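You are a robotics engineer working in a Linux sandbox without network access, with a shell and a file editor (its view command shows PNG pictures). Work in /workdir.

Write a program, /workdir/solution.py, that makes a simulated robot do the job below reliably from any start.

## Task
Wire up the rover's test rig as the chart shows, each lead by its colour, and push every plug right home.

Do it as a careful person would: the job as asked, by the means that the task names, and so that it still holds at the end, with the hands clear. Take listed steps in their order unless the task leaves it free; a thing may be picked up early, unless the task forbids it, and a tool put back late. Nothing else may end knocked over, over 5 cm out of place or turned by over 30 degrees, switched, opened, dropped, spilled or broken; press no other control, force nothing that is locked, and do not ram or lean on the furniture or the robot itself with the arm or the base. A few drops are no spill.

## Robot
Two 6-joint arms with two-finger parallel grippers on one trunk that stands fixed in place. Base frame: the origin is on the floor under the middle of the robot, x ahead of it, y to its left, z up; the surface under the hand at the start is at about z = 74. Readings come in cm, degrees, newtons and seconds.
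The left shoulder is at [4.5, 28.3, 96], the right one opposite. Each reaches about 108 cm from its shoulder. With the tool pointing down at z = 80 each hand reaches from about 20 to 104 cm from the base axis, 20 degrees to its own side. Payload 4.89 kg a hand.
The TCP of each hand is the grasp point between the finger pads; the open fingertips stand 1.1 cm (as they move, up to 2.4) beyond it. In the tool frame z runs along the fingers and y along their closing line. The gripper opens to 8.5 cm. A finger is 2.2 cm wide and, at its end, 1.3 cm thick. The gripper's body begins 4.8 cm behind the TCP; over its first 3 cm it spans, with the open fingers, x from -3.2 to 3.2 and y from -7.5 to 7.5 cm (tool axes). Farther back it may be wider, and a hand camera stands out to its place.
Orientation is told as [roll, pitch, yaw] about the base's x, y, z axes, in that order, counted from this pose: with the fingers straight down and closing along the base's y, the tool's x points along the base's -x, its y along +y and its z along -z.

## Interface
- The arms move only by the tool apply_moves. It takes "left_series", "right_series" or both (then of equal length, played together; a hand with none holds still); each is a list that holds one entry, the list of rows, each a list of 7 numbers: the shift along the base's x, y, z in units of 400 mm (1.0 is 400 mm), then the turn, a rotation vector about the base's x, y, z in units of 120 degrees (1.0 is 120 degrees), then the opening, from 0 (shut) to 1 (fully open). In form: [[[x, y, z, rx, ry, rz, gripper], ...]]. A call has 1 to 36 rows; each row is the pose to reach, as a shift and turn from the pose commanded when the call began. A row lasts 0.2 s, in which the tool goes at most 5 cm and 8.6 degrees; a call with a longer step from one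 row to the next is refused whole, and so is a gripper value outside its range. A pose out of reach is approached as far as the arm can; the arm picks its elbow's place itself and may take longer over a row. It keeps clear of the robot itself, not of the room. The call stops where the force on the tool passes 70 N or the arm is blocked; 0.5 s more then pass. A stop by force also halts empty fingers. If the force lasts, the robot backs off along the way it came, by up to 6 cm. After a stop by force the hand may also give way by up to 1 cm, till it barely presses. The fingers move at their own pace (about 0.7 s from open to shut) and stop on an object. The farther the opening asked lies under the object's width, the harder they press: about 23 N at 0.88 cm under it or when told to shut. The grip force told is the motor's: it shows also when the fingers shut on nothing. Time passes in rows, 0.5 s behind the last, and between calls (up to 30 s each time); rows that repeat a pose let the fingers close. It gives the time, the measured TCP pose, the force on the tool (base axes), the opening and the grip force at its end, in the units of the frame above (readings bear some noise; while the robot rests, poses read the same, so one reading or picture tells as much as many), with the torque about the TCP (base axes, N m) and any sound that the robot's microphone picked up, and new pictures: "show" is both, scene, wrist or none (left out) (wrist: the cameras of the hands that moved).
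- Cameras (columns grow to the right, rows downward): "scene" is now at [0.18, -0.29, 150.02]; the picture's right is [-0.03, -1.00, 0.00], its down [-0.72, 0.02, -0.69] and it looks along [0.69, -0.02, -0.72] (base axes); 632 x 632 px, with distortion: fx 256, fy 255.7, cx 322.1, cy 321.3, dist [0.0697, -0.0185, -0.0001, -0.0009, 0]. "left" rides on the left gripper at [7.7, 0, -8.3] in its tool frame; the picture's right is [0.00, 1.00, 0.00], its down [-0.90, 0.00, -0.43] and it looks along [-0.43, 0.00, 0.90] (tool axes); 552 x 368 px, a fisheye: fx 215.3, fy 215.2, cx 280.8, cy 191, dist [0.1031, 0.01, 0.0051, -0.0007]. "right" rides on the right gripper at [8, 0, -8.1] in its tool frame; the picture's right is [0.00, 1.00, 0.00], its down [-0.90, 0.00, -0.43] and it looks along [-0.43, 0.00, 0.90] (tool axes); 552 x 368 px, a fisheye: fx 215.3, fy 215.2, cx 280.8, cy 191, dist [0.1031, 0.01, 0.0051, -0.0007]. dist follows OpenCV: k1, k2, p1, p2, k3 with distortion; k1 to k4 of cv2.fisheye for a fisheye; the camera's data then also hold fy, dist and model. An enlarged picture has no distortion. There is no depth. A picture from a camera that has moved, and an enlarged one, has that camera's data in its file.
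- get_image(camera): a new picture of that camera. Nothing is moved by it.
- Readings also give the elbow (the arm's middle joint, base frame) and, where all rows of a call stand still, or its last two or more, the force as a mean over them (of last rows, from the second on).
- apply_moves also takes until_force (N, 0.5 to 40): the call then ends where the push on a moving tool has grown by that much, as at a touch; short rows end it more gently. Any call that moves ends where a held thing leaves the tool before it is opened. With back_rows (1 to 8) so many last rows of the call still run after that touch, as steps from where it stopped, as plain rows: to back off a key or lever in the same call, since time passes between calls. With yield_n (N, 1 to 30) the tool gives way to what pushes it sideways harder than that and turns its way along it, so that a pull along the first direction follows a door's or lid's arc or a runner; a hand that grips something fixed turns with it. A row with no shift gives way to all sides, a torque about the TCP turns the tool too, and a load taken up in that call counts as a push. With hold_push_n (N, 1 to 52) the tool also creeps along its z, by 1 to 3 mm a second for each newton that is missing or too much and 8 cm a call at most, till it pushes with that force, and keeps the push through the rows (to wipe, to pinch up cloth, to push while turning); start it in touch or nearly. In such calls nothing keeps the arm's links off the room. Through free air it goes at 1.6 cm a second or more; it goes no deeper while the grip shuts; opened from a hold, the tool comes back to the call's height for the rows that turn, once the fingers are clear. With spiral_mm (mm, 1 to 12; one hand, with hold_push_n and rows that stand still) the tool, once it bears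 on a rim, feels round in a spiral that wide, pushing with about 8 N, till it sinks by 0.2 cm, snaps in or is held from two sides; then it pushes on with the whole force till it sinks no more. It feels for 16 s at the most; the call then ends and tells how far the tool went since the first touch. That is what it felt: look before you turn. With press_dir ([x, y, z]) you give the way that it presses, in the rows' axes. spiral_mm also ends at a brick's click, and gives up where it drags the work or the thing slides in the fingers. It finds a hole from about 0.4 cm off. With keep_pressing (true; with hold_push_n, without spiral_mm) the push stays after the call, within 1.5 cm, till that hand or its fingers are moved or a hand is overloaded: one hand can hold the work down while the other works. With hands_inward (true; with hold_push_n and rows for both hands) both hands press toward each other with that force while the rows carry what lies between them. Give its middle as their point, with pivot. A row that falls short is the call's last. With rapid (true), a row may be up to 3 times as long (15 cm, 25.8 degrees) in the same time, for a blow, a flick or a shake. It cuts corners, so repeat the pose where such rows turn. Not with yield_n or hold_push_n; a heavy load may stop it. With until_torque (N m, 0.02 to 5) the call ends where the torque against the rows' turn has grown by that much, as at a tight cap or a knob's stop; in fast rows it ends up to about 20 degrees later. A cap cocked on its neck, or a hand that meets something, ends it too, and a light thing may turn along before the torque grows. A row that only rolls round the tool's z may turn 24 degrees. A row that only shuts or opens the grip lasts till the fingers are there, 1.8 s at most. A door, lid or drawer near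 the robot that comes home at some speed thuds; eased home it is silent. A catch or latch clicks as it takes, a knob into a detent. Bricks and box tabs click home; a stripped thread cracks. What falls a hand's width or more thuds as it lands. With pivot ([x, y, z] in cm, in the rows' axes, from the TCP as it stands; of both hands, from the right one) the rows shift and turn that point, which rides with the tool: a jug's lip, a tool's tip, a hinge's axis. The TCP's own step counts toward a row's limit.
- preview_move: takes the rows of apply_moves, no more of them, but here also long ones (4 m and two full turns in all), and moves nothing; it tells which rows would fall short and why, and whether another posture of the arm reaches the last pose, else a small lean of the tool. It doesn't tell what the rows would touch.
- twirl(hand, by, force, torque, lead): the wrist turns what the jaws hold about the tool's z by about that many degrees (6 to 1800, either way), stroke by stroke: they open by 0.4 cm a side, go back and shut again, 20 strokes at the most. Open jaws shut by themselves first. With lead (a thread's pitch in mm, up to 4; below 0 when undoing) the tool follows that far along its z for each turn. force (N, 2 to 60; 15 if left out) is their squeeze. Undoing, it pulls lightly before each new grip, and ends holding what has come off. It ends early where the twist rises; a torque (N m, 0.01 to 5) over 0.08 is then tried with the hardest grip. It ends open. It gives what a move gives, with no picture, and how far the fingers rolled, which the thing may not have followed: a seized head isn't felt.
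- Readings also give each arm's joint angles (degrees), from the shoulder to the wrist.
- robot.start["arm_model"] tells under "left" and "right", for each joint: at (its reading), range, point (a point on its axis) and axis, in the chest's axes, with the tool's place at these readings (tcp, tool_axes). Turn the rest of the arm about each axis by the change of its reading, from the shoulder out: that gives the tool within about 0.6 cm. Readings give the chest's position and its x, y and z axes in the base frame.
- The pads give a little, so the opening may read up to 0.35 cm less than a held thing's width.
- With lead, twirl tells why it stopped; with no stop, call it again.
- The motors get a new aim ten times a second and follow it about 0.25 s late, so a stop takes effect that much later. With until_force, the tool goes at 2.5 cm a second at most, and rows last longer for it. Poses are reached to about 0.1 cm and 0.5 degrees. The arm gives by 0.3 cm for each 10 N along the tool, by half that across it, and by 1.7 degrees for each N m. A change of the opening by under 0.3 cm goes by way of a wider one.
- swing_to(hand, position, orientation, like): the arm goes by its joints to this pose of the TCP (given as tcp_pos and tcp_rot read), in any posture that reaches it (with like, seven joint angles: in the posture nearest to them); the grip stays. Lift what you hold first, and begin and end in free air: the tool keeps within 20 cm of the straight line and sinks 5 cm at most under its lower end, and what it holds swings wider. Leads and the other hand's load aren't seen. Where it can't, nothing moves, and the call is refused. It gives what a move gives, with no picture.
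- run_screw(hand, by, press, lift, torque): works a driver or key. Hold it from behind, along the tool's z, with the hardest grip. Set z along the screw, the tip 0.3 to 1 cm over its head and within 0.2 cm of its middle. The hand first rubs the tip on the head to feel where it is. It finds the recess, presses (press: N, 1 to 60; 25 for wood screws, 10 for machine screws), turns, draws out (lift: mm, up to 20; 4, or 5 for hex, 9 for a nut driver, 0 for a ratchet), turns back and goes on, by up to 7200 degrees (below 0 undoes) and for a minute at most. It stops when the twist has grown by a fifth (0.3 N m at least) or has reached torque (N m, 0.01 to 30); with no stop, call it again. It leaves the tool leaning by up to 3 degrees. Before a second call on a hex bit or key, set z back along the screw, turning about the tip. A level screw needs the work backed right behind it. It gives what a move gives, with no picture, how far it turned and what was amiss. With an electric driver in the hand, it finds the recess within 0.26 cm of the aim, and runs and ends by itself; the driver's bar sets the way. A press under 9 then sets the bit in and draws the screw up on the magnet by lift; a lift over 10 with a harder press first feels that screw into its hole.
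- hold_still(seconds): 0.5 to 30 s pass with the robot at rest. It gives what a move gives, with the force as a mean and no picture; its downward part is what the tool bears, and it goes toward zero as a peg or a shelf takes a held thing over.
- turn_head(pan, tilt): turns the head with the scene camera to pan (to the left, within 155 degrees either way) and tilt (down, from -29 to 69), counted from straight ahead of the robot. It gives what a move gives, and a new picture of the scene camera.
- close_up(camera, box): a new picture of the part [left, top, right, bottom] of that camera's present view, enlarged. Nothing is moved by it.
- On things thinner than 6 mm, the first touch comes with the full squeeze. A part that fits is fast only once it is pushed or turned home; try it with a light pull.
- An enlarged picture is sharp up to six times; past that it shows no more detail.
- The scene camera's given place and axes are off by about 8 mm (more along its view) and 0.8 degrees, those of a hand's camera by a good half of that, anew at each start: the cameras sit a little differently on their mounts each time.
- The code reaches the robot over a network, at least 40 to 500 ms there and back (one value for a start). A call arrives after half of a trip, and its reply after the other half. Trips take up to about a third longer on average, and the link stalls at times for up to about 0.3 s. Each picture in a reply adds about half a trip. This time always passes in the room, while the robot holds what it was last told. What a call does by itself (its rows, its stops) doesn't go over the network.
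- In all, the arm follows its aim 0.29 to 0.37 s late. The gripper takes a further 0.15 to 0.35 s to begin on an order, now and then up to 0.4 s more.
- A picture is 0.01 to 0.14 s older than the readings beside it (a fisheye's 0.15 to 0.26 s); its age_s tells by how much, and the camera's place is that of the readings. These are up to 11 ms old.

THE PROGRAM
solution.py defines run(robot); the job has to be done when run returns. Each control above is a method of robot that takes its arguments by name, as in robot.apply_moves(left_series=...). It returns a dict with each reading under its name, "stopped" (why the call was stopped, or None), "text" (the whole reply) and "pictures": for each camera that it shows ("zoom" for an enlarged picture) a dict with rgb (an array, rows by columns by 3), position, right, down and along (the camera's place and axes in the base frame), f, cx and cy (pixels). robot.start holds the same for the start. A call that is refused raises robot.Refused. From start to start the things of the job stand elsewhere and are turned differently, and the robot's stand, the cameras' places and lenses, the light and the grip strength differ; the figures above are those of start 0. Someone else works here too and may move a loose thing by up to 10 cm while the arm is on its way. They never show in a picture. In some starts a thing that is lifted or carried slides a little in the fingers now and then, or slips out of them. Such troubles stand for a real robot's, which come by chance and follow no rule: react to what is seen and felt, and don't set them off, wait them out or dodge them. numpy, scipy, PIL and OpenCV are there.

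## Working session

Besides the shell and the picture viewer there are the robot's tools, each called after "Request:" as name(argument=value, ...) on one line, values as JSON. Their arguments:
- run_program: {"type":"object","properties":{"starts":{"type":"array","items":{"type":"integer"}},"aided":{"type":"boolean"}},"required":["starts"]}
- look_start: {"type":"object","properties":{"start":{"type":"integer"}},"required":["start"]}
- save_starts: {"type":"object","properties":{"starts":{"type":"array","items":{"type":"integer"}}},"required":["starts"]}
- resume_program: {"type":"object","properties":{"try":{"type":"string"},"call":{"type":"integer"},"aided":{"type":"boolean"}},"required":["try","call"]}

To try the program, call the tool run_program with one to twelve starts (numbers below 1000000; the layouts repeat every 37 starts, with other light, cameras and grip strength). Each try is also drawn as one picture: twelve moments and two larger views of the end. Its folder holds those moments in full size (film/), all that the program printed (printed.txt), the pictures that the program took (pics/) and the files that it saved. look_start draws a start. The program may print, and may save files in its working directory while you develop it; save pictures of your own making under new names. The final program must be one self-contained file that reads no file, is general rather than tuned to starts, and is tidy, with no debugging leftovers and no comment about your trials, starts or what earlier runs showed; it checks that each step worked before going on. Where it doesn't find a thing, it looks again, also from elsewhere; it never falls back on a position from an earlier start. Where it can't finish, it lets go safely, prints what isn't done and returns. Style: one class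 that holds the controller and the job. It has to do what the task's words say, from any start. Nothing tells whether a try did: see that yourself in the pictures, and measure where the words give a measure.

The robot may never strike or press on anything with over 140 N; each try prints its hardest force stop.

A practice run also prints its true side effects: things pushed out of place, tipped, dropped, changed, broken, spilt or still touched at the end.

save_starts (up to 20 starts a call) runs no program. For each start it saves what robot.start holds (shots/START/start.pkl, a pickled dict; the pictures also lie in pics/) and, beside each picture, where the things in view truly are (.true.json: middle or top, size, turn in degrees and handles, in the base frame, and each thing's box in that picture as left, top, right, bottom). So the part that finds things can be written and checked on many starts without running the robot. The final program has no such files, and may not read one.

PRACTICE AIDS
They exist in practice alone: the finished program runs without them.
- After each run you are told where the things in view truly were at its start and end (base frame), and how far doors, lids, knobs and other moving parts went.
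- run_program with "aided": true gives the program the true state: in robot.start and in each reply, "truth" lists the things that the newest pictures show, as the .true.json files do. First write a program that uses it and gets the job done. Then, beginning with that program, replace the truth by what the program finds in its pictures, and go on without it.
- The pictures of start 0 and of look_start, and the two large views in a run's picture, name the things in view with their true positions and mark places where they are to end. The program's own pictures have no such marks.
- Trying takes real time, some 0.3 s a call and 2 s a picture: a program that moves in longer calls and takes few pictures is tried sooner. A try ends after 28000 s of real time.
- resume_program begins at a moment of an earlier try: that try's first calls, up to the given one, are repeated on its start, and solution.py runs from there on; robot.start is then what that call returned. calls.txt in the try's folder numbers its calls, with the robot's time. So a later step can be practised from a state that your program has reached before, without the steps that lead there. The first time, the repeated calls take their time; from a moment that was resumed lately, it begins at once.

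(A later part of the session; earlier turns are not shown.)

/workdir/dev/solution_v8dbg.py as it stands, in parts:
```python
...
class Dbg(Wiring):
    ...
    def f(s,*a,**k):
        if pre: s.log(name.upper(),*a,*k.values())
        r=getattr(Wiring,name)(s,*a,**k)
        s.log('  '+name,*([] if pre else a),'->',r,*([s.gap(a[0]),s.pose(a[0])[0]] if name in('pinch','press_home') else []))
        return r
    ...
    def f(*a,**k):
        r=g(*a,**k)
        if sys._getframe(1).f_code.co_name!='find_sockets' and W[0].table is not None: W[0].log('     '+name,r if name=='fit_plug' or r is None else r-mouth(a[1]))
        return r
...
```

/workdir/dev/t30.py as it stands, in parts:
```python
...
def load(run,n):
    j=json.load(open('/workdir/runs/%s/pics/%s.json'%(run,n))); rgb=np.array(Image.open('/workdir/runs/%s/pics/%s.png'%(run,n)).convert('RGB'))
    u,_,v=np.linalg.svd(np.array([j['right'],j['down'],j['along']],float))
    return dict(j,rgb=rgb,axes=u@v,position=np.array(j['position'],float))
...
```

```bash
cd /workdir/dev; cat story2.py; cat story3.py; cat hs.py; cat dbg.py | head -80
```

```text
exec(open('/workdir/dev/tl.py').read())
import glob,json
from PIL import Image
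def loadpic(f):
    j=json.load(open(f)); j['rgb']=np.array(Image.open(f[:-5]+'.png').convert('RGB'))
    u,_,v=np.linalg.svd(np.array([j['right'],j['down'],j['along']],float)); j['axes']=u@v; j['position']=np.array(j['position'],float)
    return j
def ortho(v,low=(-27,-38),high=(4,30),cell=.14,z=.65):
    g=points(np.arange(low[0],high[0],cell)[:,None],np.arange(low[1],high[1],cell),z)
    return np.clip(sample(v['rgb'],project(v,g))[::-1,::-1]*1.4,0,255).astype(np.uint8)
if __name__=='__main__':
    run=sys.argv[1]; rig=np.array([float(sys.argv[2]),float(sys.argv[3]),74,0])
    F=[f for f in sorted(glob.glob('/workdir/runs/%s/pics/*_zoom.json'%run)) if json.load(open(f))['position'][2]>140]
    print([f.split('/')[-1][:3] for f in F])
    F=eval('F[%s]'%sys.argv[4]) if len(sys.argv)>4 else F
    sheet([ortho(from_rig(loadpic(f),rig)) for f in F],'/workdir/dev/o.png',cols=4,labels=[f.split('/')[-1][:3] for f in F])
exec(open('/workdir/dev/story2.py').read().split("if __name__")[0])
ims=[];lab=[]
for a in sys.argv[1:]:
    run,x,y=a.split(','); rig=np.array([float(x),float(y),74,0])
    F=[f for f in sorted(glob.glob('/workdir/runs/%s/pics/*_zoom.json'%run)) if json.load(open(f))['position'][2]>140][1:]
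    ims+=[ortho(from_rig(loadpic(f),rig),cell=.18) for f in F]; lab+=[run[-2:]+':'+f.split('/')[-1][:3] for f in F]
sheet(ims,'/workdir/dev/o.png',cols=5,labels=lab)
import sys,glob,json,cv2,numpy as np
from lib import sheet
run,a,b=sys.argv[1],int(sys.argv[2]),int(sys.argv[3])
F=[f for f in sorted(glob.glob('/workdir/runs/%s/pics/*_zoom.png'%run)) if a<=int(f.split('/')[-1].split('_')[0])<=b]
ims=[np.clip(cv2.imread(f)[...,::-1]*1.35,0,255).astype(np.uint8) for f in F]
ims=[cv2.resize(i,None,fx=min(480/i.shape[1],380/i.shape[0]),fy=min(480/i.shape[1],380/i.shape[0]),interpolation=cv2.INTER_AREA) for i in ims]
sheet(ims,'o.png',cols=4,labels=[f.split('/')[-1][:3] for f in F])


import pickle, sys, traceback
np.set_printoptions(precision=2,suppress=True,linewidth=250)
LOG=open('log.txt','w',buffering=1)
SET=open('settle.txt','w',buffering=1)
def fmt(a):
    if isinstance(a,dict):
        if 'tint' in a or 'rgb' in a: return '<pic>'
        if 'yaw' in a: return '%s%s y%.0f s%.2f'%(a['colour'][0],a['place'][:2],a['yaw'],a.get('score',9))
        if 'fit' in a: return 'fit%.2f %s'%(a['fit'],a['change'])
        return '{'+' '.join('%s:%s'%(k,fmt(v)) for k,v in a.items())+'}'
    if isinstance(a,(tuple,list)): return '('+' '.join(map(fmt,a))+')'
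    if isinstance(a,np.ndarray) and a.size>12: return '<arr>'
    if isinstance(a,np.ndarray) and a.shape==(3,3): return 'R%s'%Rotation.from_matrix(a if a[2,2]>0 else a@DOWNWARD).as_euler('xyz',degrees=True).round(1)
    if isinstance(a,float): return '%.2f'%a
    return str(a)
class Spy:
    def __init__(s,robot,w): s.r=robot; s.w=w; s.start=robot.start; s.Refused=robot.Refused; s.calls=0
    def __getattr__(s,name):
        def call(**k):
            r=getattr(s.r,name)(**k); s.calls+=1
            if r.get('truth'): s.w.tr=r['truth']
            heard=[l for l in r['text'].split('\n') if l.startswith('heard')]
            if name=='apply_moves':
                h='left' if 'left_series' in k else 'right'; s.w.state.update(r)
                opts={a:b for a,b in k.items() if 'series' not in a and a!='press_dir'}
                if r['stopped'] or heard or 'spiral_mm' in k or k.get('until_force',0)>9:
                    s.w.log('     mv',h[0],opts,s.w.pose(h),'F',s.w.force(h),'gap',s.w.gap(h),str(r['stopped'])[:110],*heard)
            return r
        return call
class Dbg(Wiring):
    n=0; tr=None; nf=[]
    def __init__(s,robot): Wiring.__init__(s,Spy(robot,s))
    def log(s,*a): print('%4.0f c%d'%(s.state['time_s'],s.robot.calls),*map(fmt,a),file=LOG)
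    def true_plugs(s):
        out=[]
        for t in s.tr or []:
            if t['name'].endswith(' plug'):
                c=t['name'].split()[0]; y=t.get('yaw',0)+90
                out.append(dict(colour=c,yaw=y-s.rig[3],score=t.get('tilt',0),place=s.in_rig(np.array(t['centre'])+turn(yaw=y)[:,0]*(0.5-TIP[c]/2))))
        return out
    def near(s,c,p):
        T=[t for t in s.true_plugs() if t['colour']==c]
        if not T: return ''
        t=min(T,key=lambda t:np.linalg.norm(t['place']-p))
        return 'err%s tyaw%.0f tilt%.0f'%(p-t['place'],t['yaw'],t['score'])
    def look(s,camera,places):
        v=Wiring.look(s,camera,places); s.n+=1
        f=sys._getframe(1); tag=f.f_code.co_name
        if tag in('look_at_grip','overlook'): tag=f.f_back.f_code.co_name
        d=dict(v,camera=camera,plugs=s.true_plugs(),tcp={h:s.pose(h) for h in SIDE},seated=set(s.seated),rig=s.rig,grey=dict(s.grey),rgb=cv2.imencode('.png',v['rgb'])[1])
        pickle.dump(d,open('%03d_%s.pkl'%(s.n,tag),'wb')); s.log('   pic',s.n,tag)
        return v
    def close_up(s,camera,places):
        v=Wiring.close_up(s,camera,places)
        if CALIB:
            s.n+=1; pickle.dump(dict(v,camera=camera,rig=s.rig.copy(),mount=dict(s.mount),rgb=cv2.imencode('.png',v['rgb'])[1]),open('%03d_sight.pkl'%s.n,'wb'))
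        return v
    def wire(s):
        if not CALIB: Wiring.wire(s)
    def sight(s,camera,*a):
        r=Wiring.sight(s,camera,*a)
        if camera=='scene' or not r or CALIB: s.log('sight',camera,r,len(s.sightings[-1][2]) if r else 0,s.rig,s.mount)
        return r
    def survey(s):
        Wiring.survey(s); L=[s.plugs[k] for k in s.loose()]
        e=[min([np.linalg.norm((t['place']-p['place'])[:2]) for t in s.true_plugs() if t['colour']==p['colour']],default=-1) for p in L]
        s.log('survey',len(s.seated),L,np.array(e).round(1))
    def fetch(s,k):
        s.log('PLAN',(k,),s.plugs[k],{'risk':float(s.risk_to_partner(k)),'room':float(s.best_grip(k)[2])})
        if THROW and PARTNER[k] in s.seated and k not in s.thrown and len(s.thrown)<1 and len(s.seated)>=2*(int(s.robot.start['right_tcp_pos'][0]*100)%5):
            s.thrown+=(k,); hand,lean=s.choose_hand((s.plugs[k]['place'],facing(s.plugs[k]['yaw'])))
            if s.grasp(hand,lean,k):
                y=SOCKETS[PARTNER[k]]+6*np.sign(SOCKETS[k]-SOCKETS[PARTNER[k]])
                s.travel(hand,points(-41,y,8),tool_axes(95*np.sign(SOCKETS[k]-SOCKETS[PARTNER[k]]),0),height=8,step=.5,until_force=5); s.let_go(hand,6)
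            s.log('THROWN'); return False
        r=Wiring.fetch(s,k); s.log('  fetch ->',r); s.nf=s.nf+([] if r else [k]); return r
    def harm(s,a,b): return Wiring.harm(s,b,a) if STRESS else Wiring.harm(s,a,b)
    def push_again(s,k,anew):
```

```bash
cd /workdir/dev; python3 - <<'EOF'
import glob,json
for r in sorted(glob.glob('/workdir/runs/042_*')):
    Z=sorted(glob.glob(r+'/pics/*_zoom.json'))
    F=[f for f in Z if json.load(open(f))['position'][2]>140]
    last=int(F[-1].split('/')[-1][:3])
    after=[f for f in Z if int(f.split('/')[-1][:3])>last]
    print(r.split('/')[-1],'surveys',len(F)-1,'looks after last survey',len(after),[int(f.split('/')[-1][:3]) for f in F[1:]])
EOF
```

```text
042_start32 surveys 12 looks after last survey 20 [40, 72, 94, 117, 146, 164, 188, 221, 246, 271, 302, 328]
042_start33 surveys 13 looks after last survey 20 [41, 67, 100, 119, 135, 157, 189, 218, 255, 281, 305, 336, 364]
042_start34 surveys 13 looks after last survey 20 [41, 66, 94, 115, 132, 155, 175, 204, 226, 247, 267, 297, 316]
042_start35 surveys 12 looks after last survey 20 [41, 71, 94, 113, 142, 168, 199, 232, 261, 283, 312, 338]
042_start36 surveys 14 looks after last survey 20 [42, 89, 129, 154, 174, 197, 227, 244, 271, 297, 312, 331, 362, 383]
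042_start7001 surveys 13 looks after last survey 20 [41, 71, 103, 122, 149, 174, 203, 232, 250, 275, 306, 335, 360]
042_start7010 surveys 16 looks after last survey 20 [41, 61, 88, 114, 130, 156, 175, 199, 221, 236, 261, 294, 314, 329, 359, 383]
042_start7020 surveys 13 looks after last survey 20 [41, 72, 96, 132, 155, 173, 189, 212, 238, 260, 296, 320, 347]
042_start7030 surveys 11 looks after last survey 20 [40, 72, 99, 130, 154, 183, 212, 238, 273, 309, 333]
042_start7040 surveys 12 looks after last survey 20 [40, 71, 96, 117, 138, 166, 202, 227, 259, 284, 319, 342]
042_start7050 surveys 16 looks after last survey 20 [40, 70, 93, 111, 127, 153, 179, 206, 229, 246, 264, 282, 309, 340, 379, 403]
042_start7060 surveys 11 looks after last survey 20 [41, 68, 94, 121, 141, 174, 195, 220, 243, 262, 282]
```

```bash
cd /workdir/dev; python3 story3.py 042_start36,89.2,6.5 042_start7010,79.2,6.5 042_start7050,79.2,6.5; python3 -c "
from PIL import Image
print(Image.open('o.png').size)"; cp o.png o_a.png; python3 story3.py 042_start32,79.2,6.5 042_start33,89.2,6.5 042_start34,74.2,-3.5 042_start35,84.2,11.5; cp o.png o_b.png;  python3 story3.py 042_start7001,79.2,11.5 042_start7020,79.2,-8.5 042_start7040,89.2,-8.5; cp o.png o_c.png
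```

```text
(1890, 1730)
```

View /workdir/dev/o_a.png

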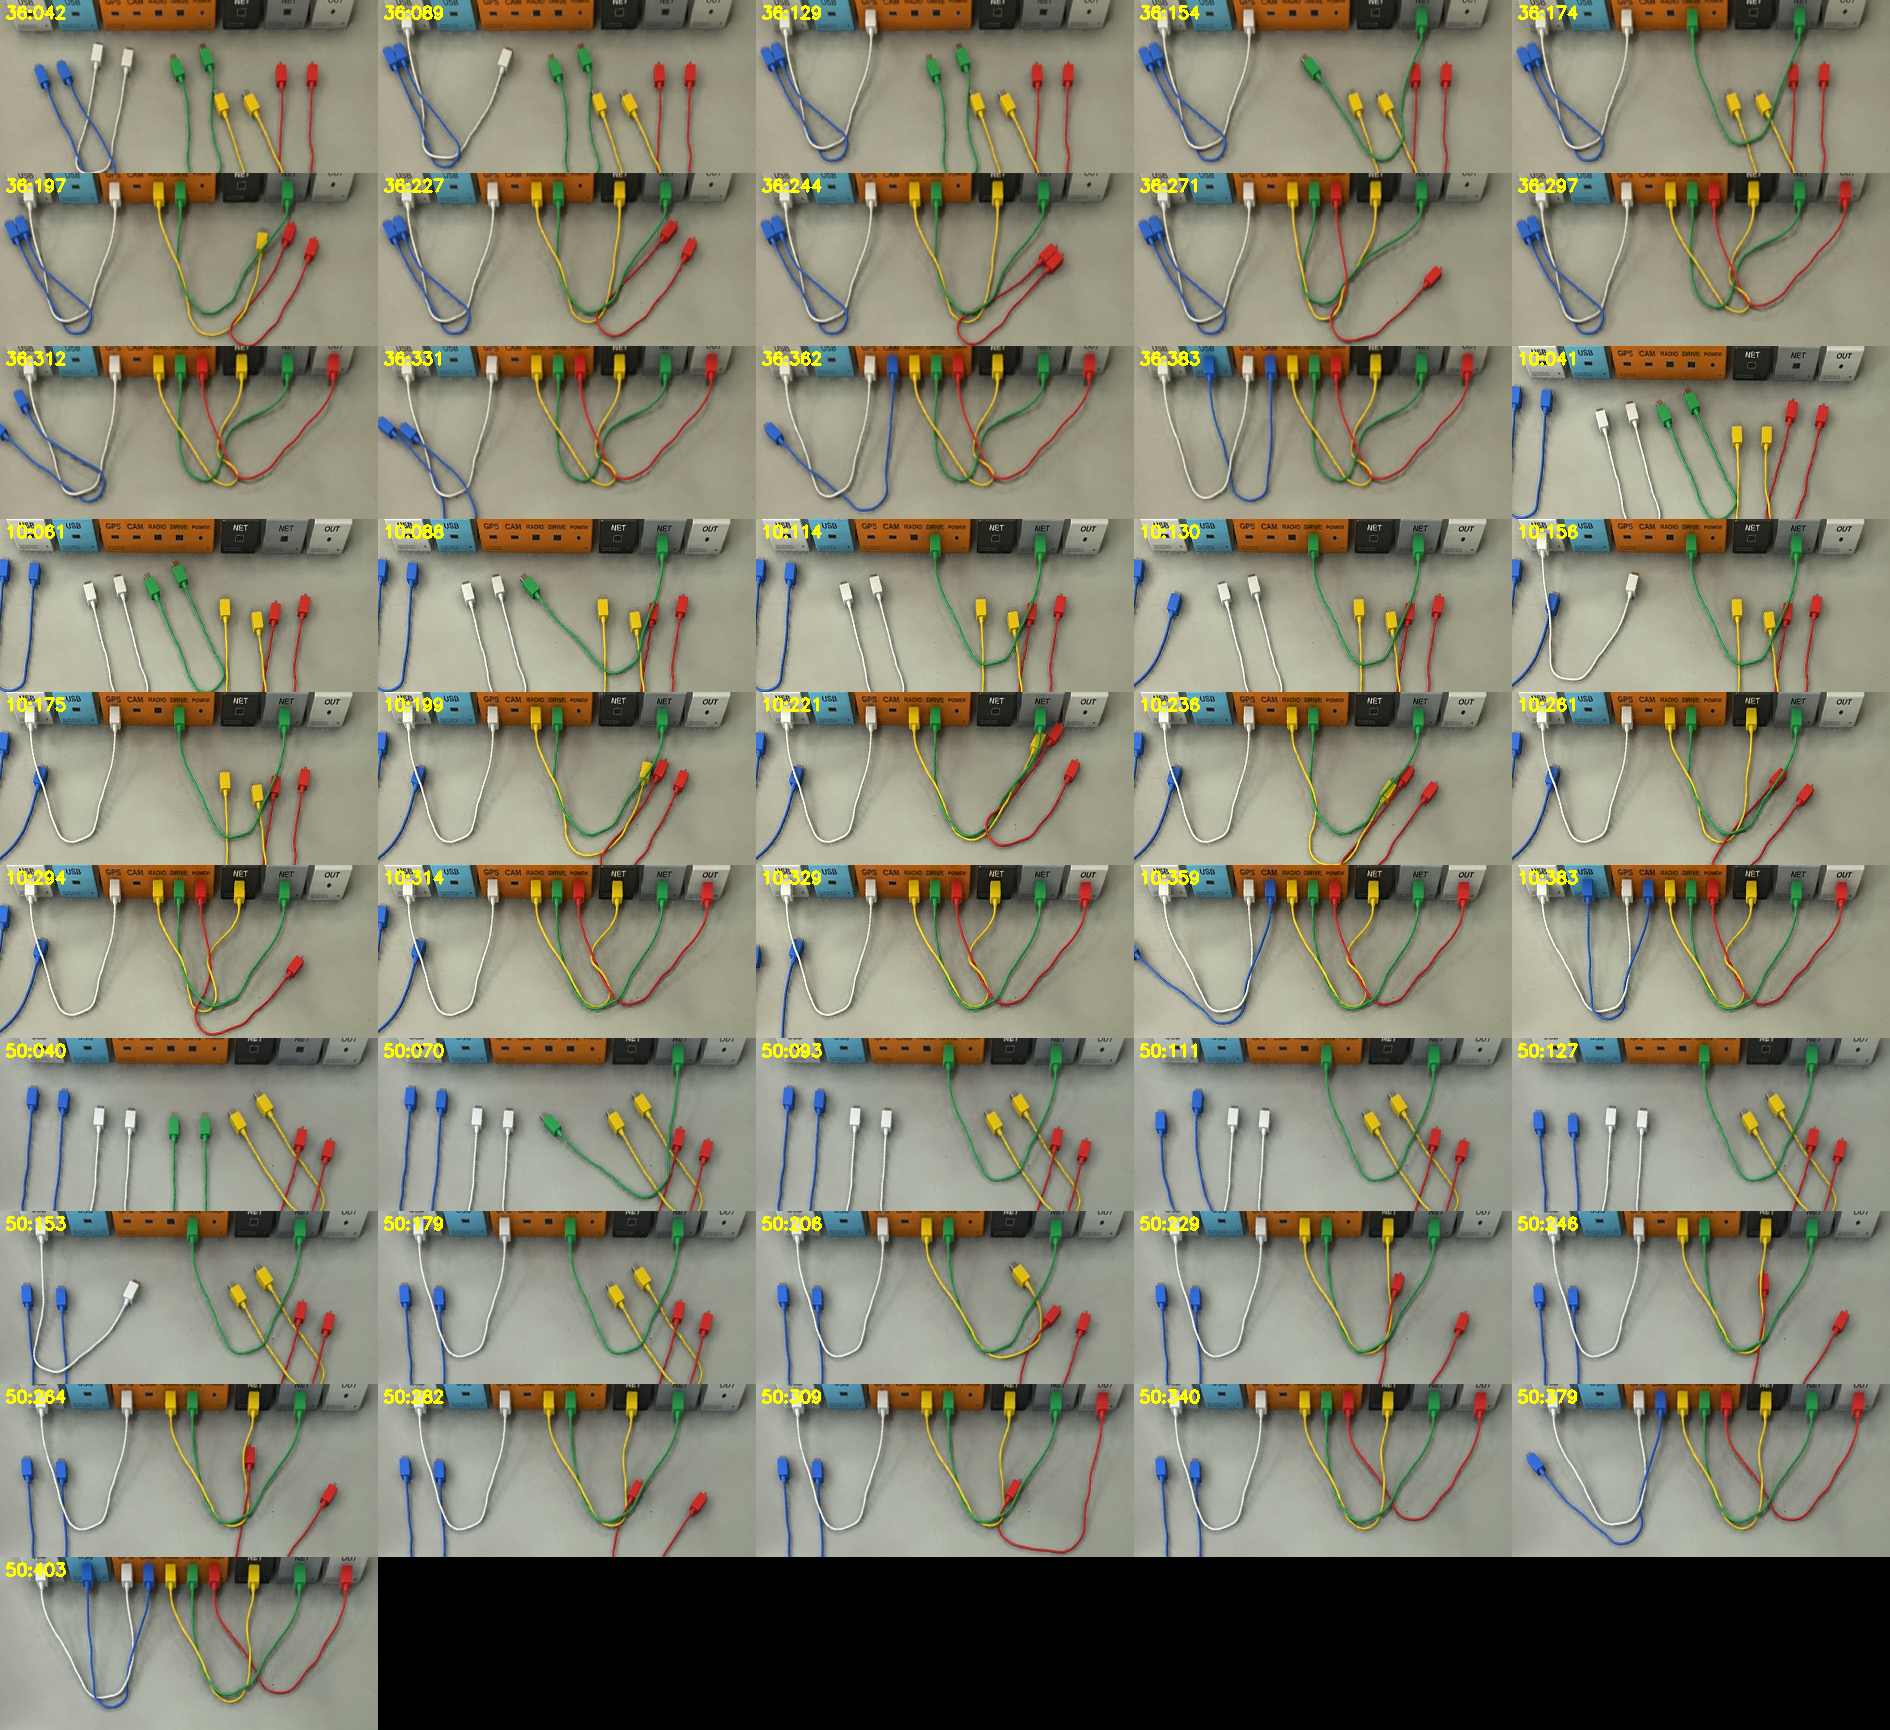

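View /workdir/dev/o_b.png

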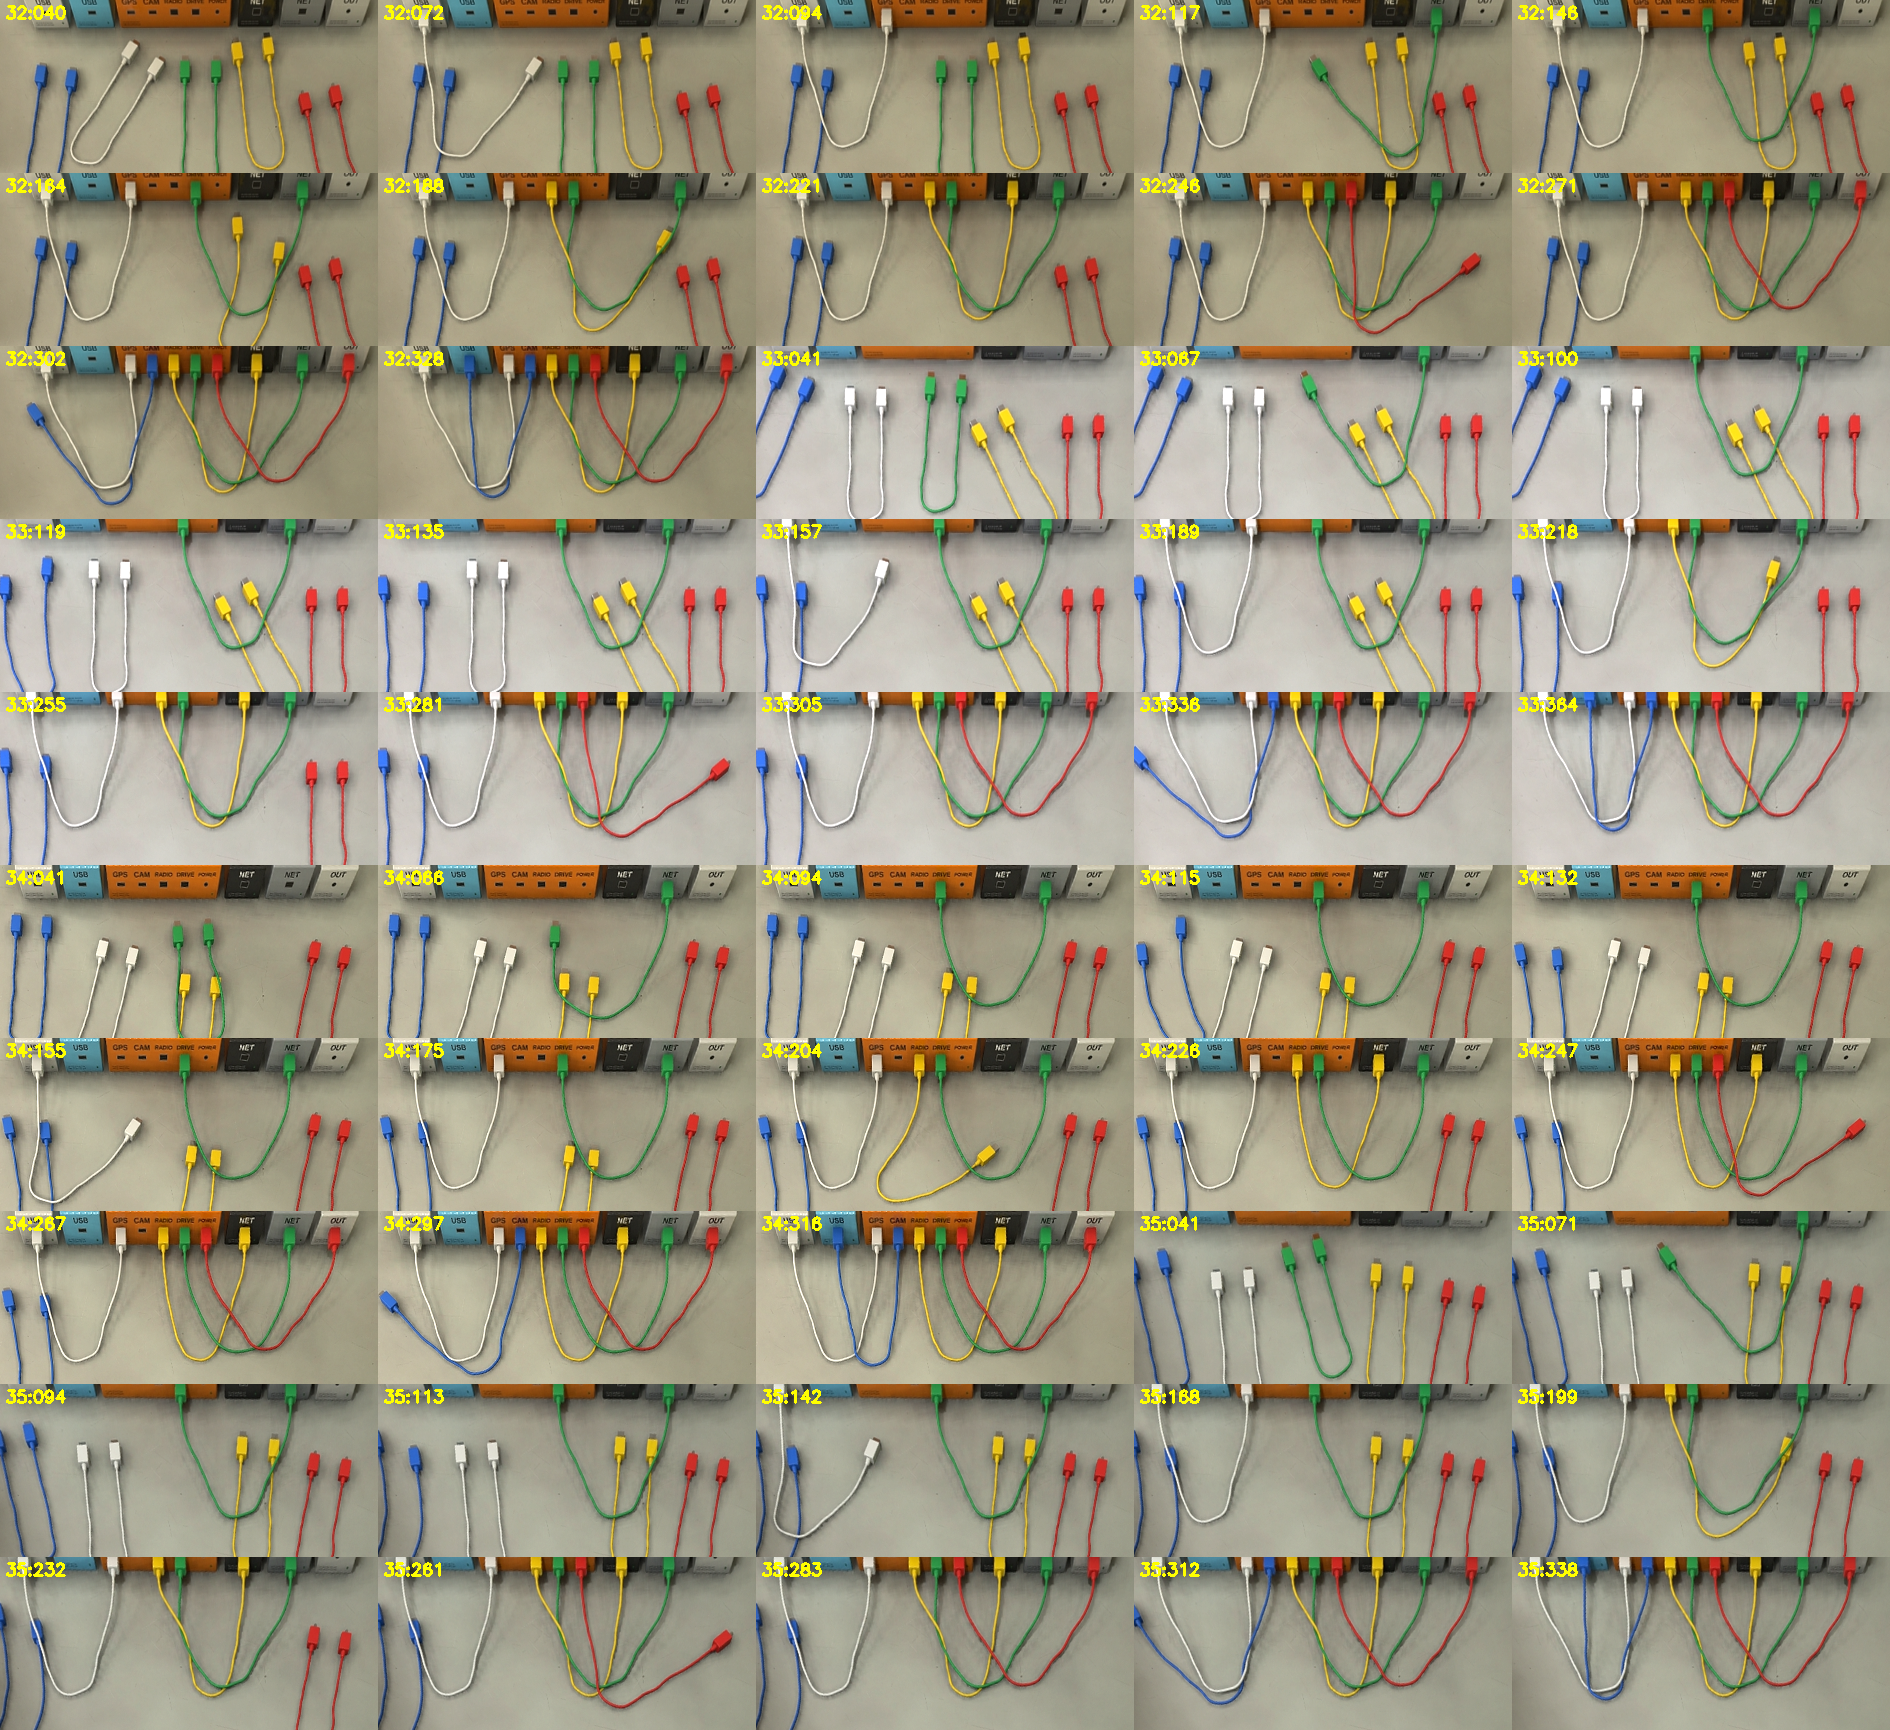

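View /workdir/dev/o_c.png

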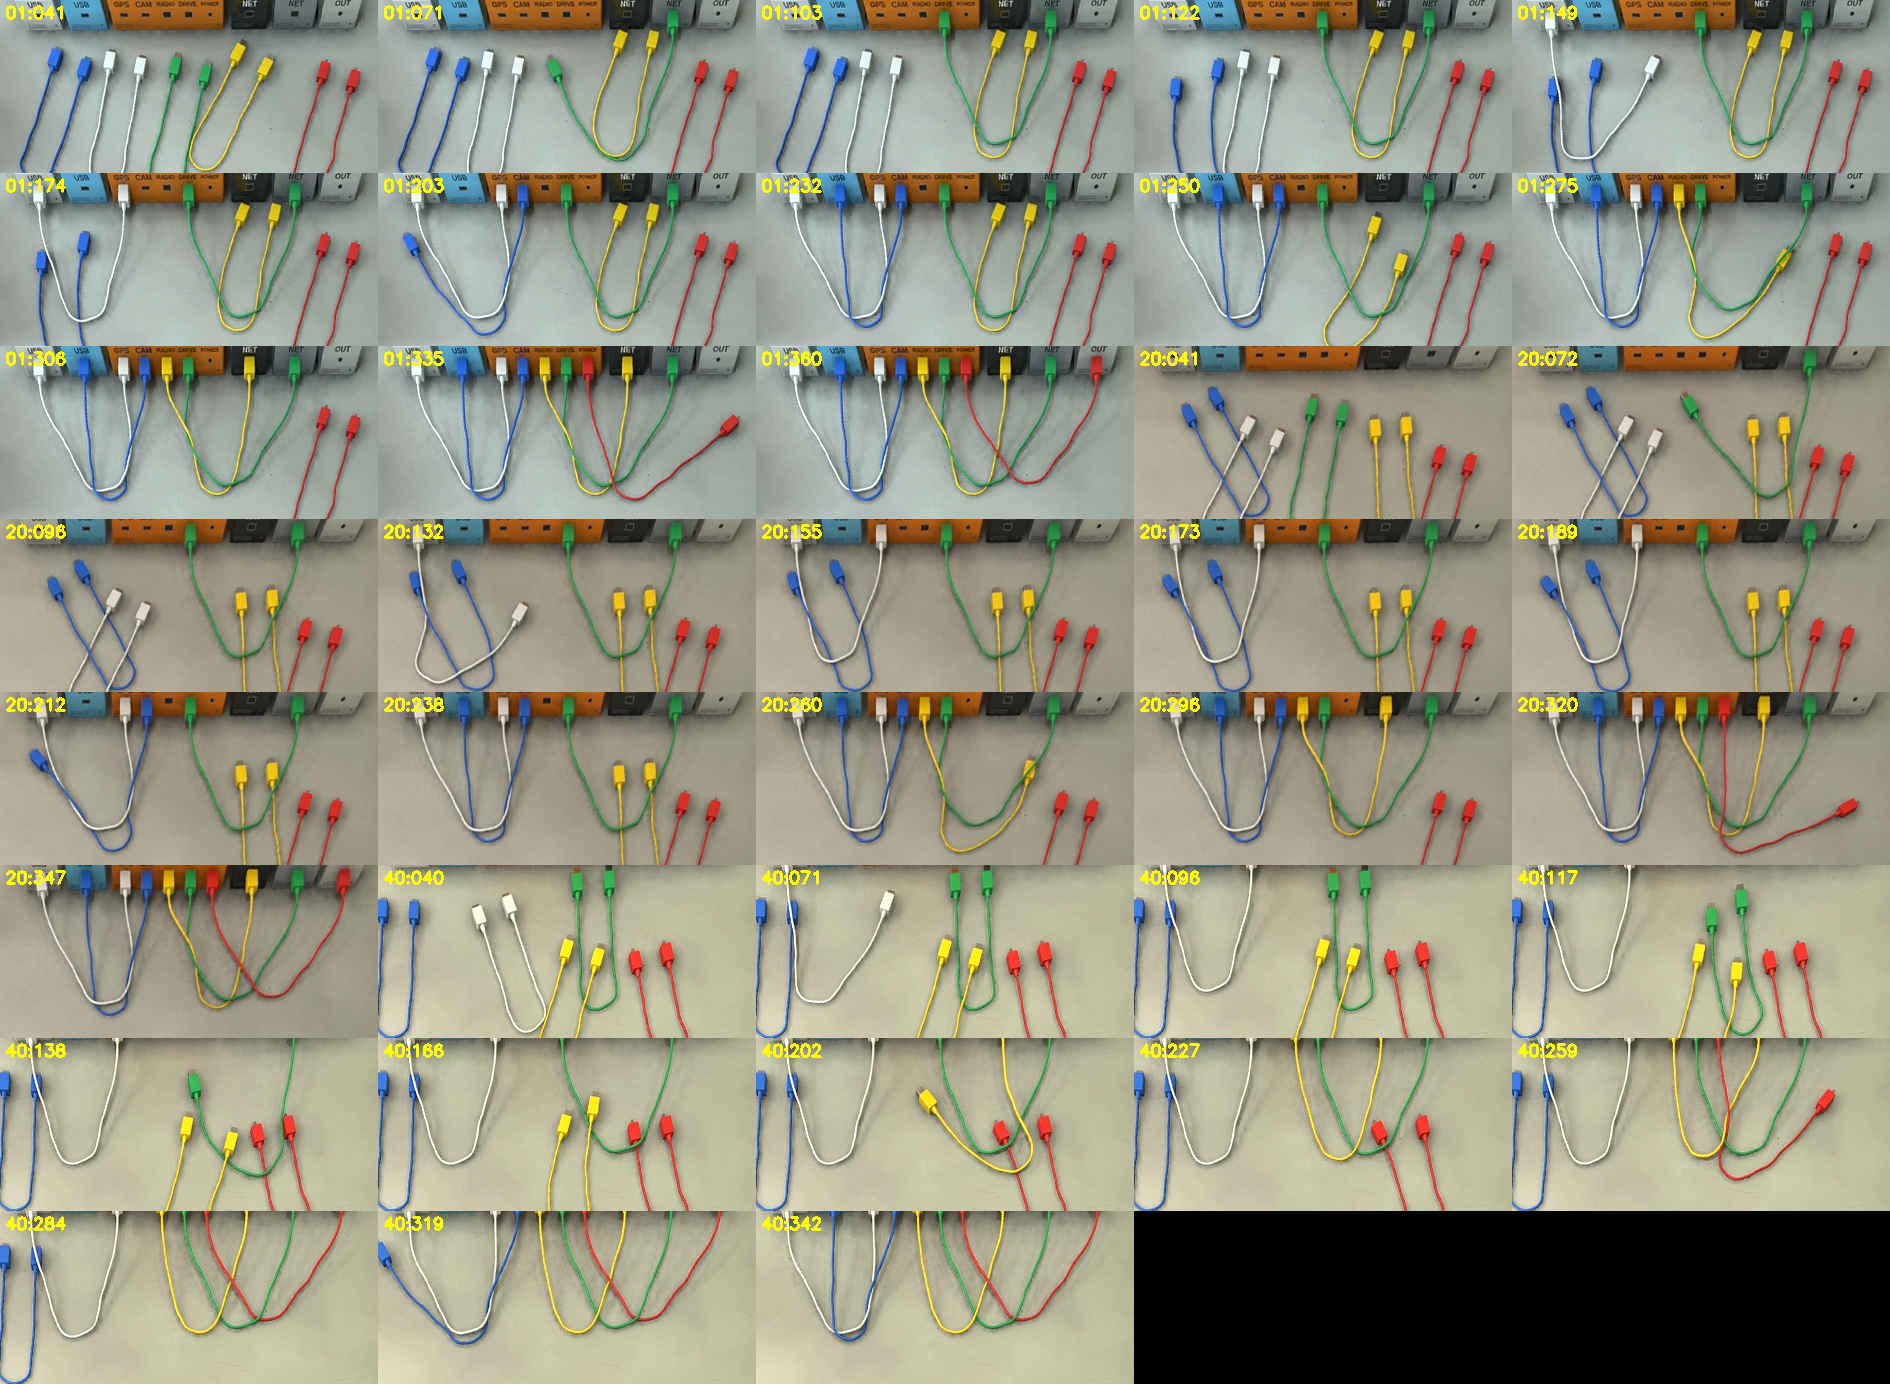

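```bash
cd /workdir/dev; python3 hs.py 042_start7010 199 236; cp o.png o_a.png; python3 hs.py 042_start7050 229 282; cp o.png o_b.png; python3 hs.py 042_start36 42 129; cp o.png o_c.png; python3 -c "
from PIL import Image
for n in 'abc':
    i=Image.open('o_%s.png'%n); i=i.resize((i.width*3//4,i.height*3//4)); i.save('o_%s.png'%n); print(i.size)"
```

```text
(1140, 855)
(1140, 855)
(1140, 855)
```

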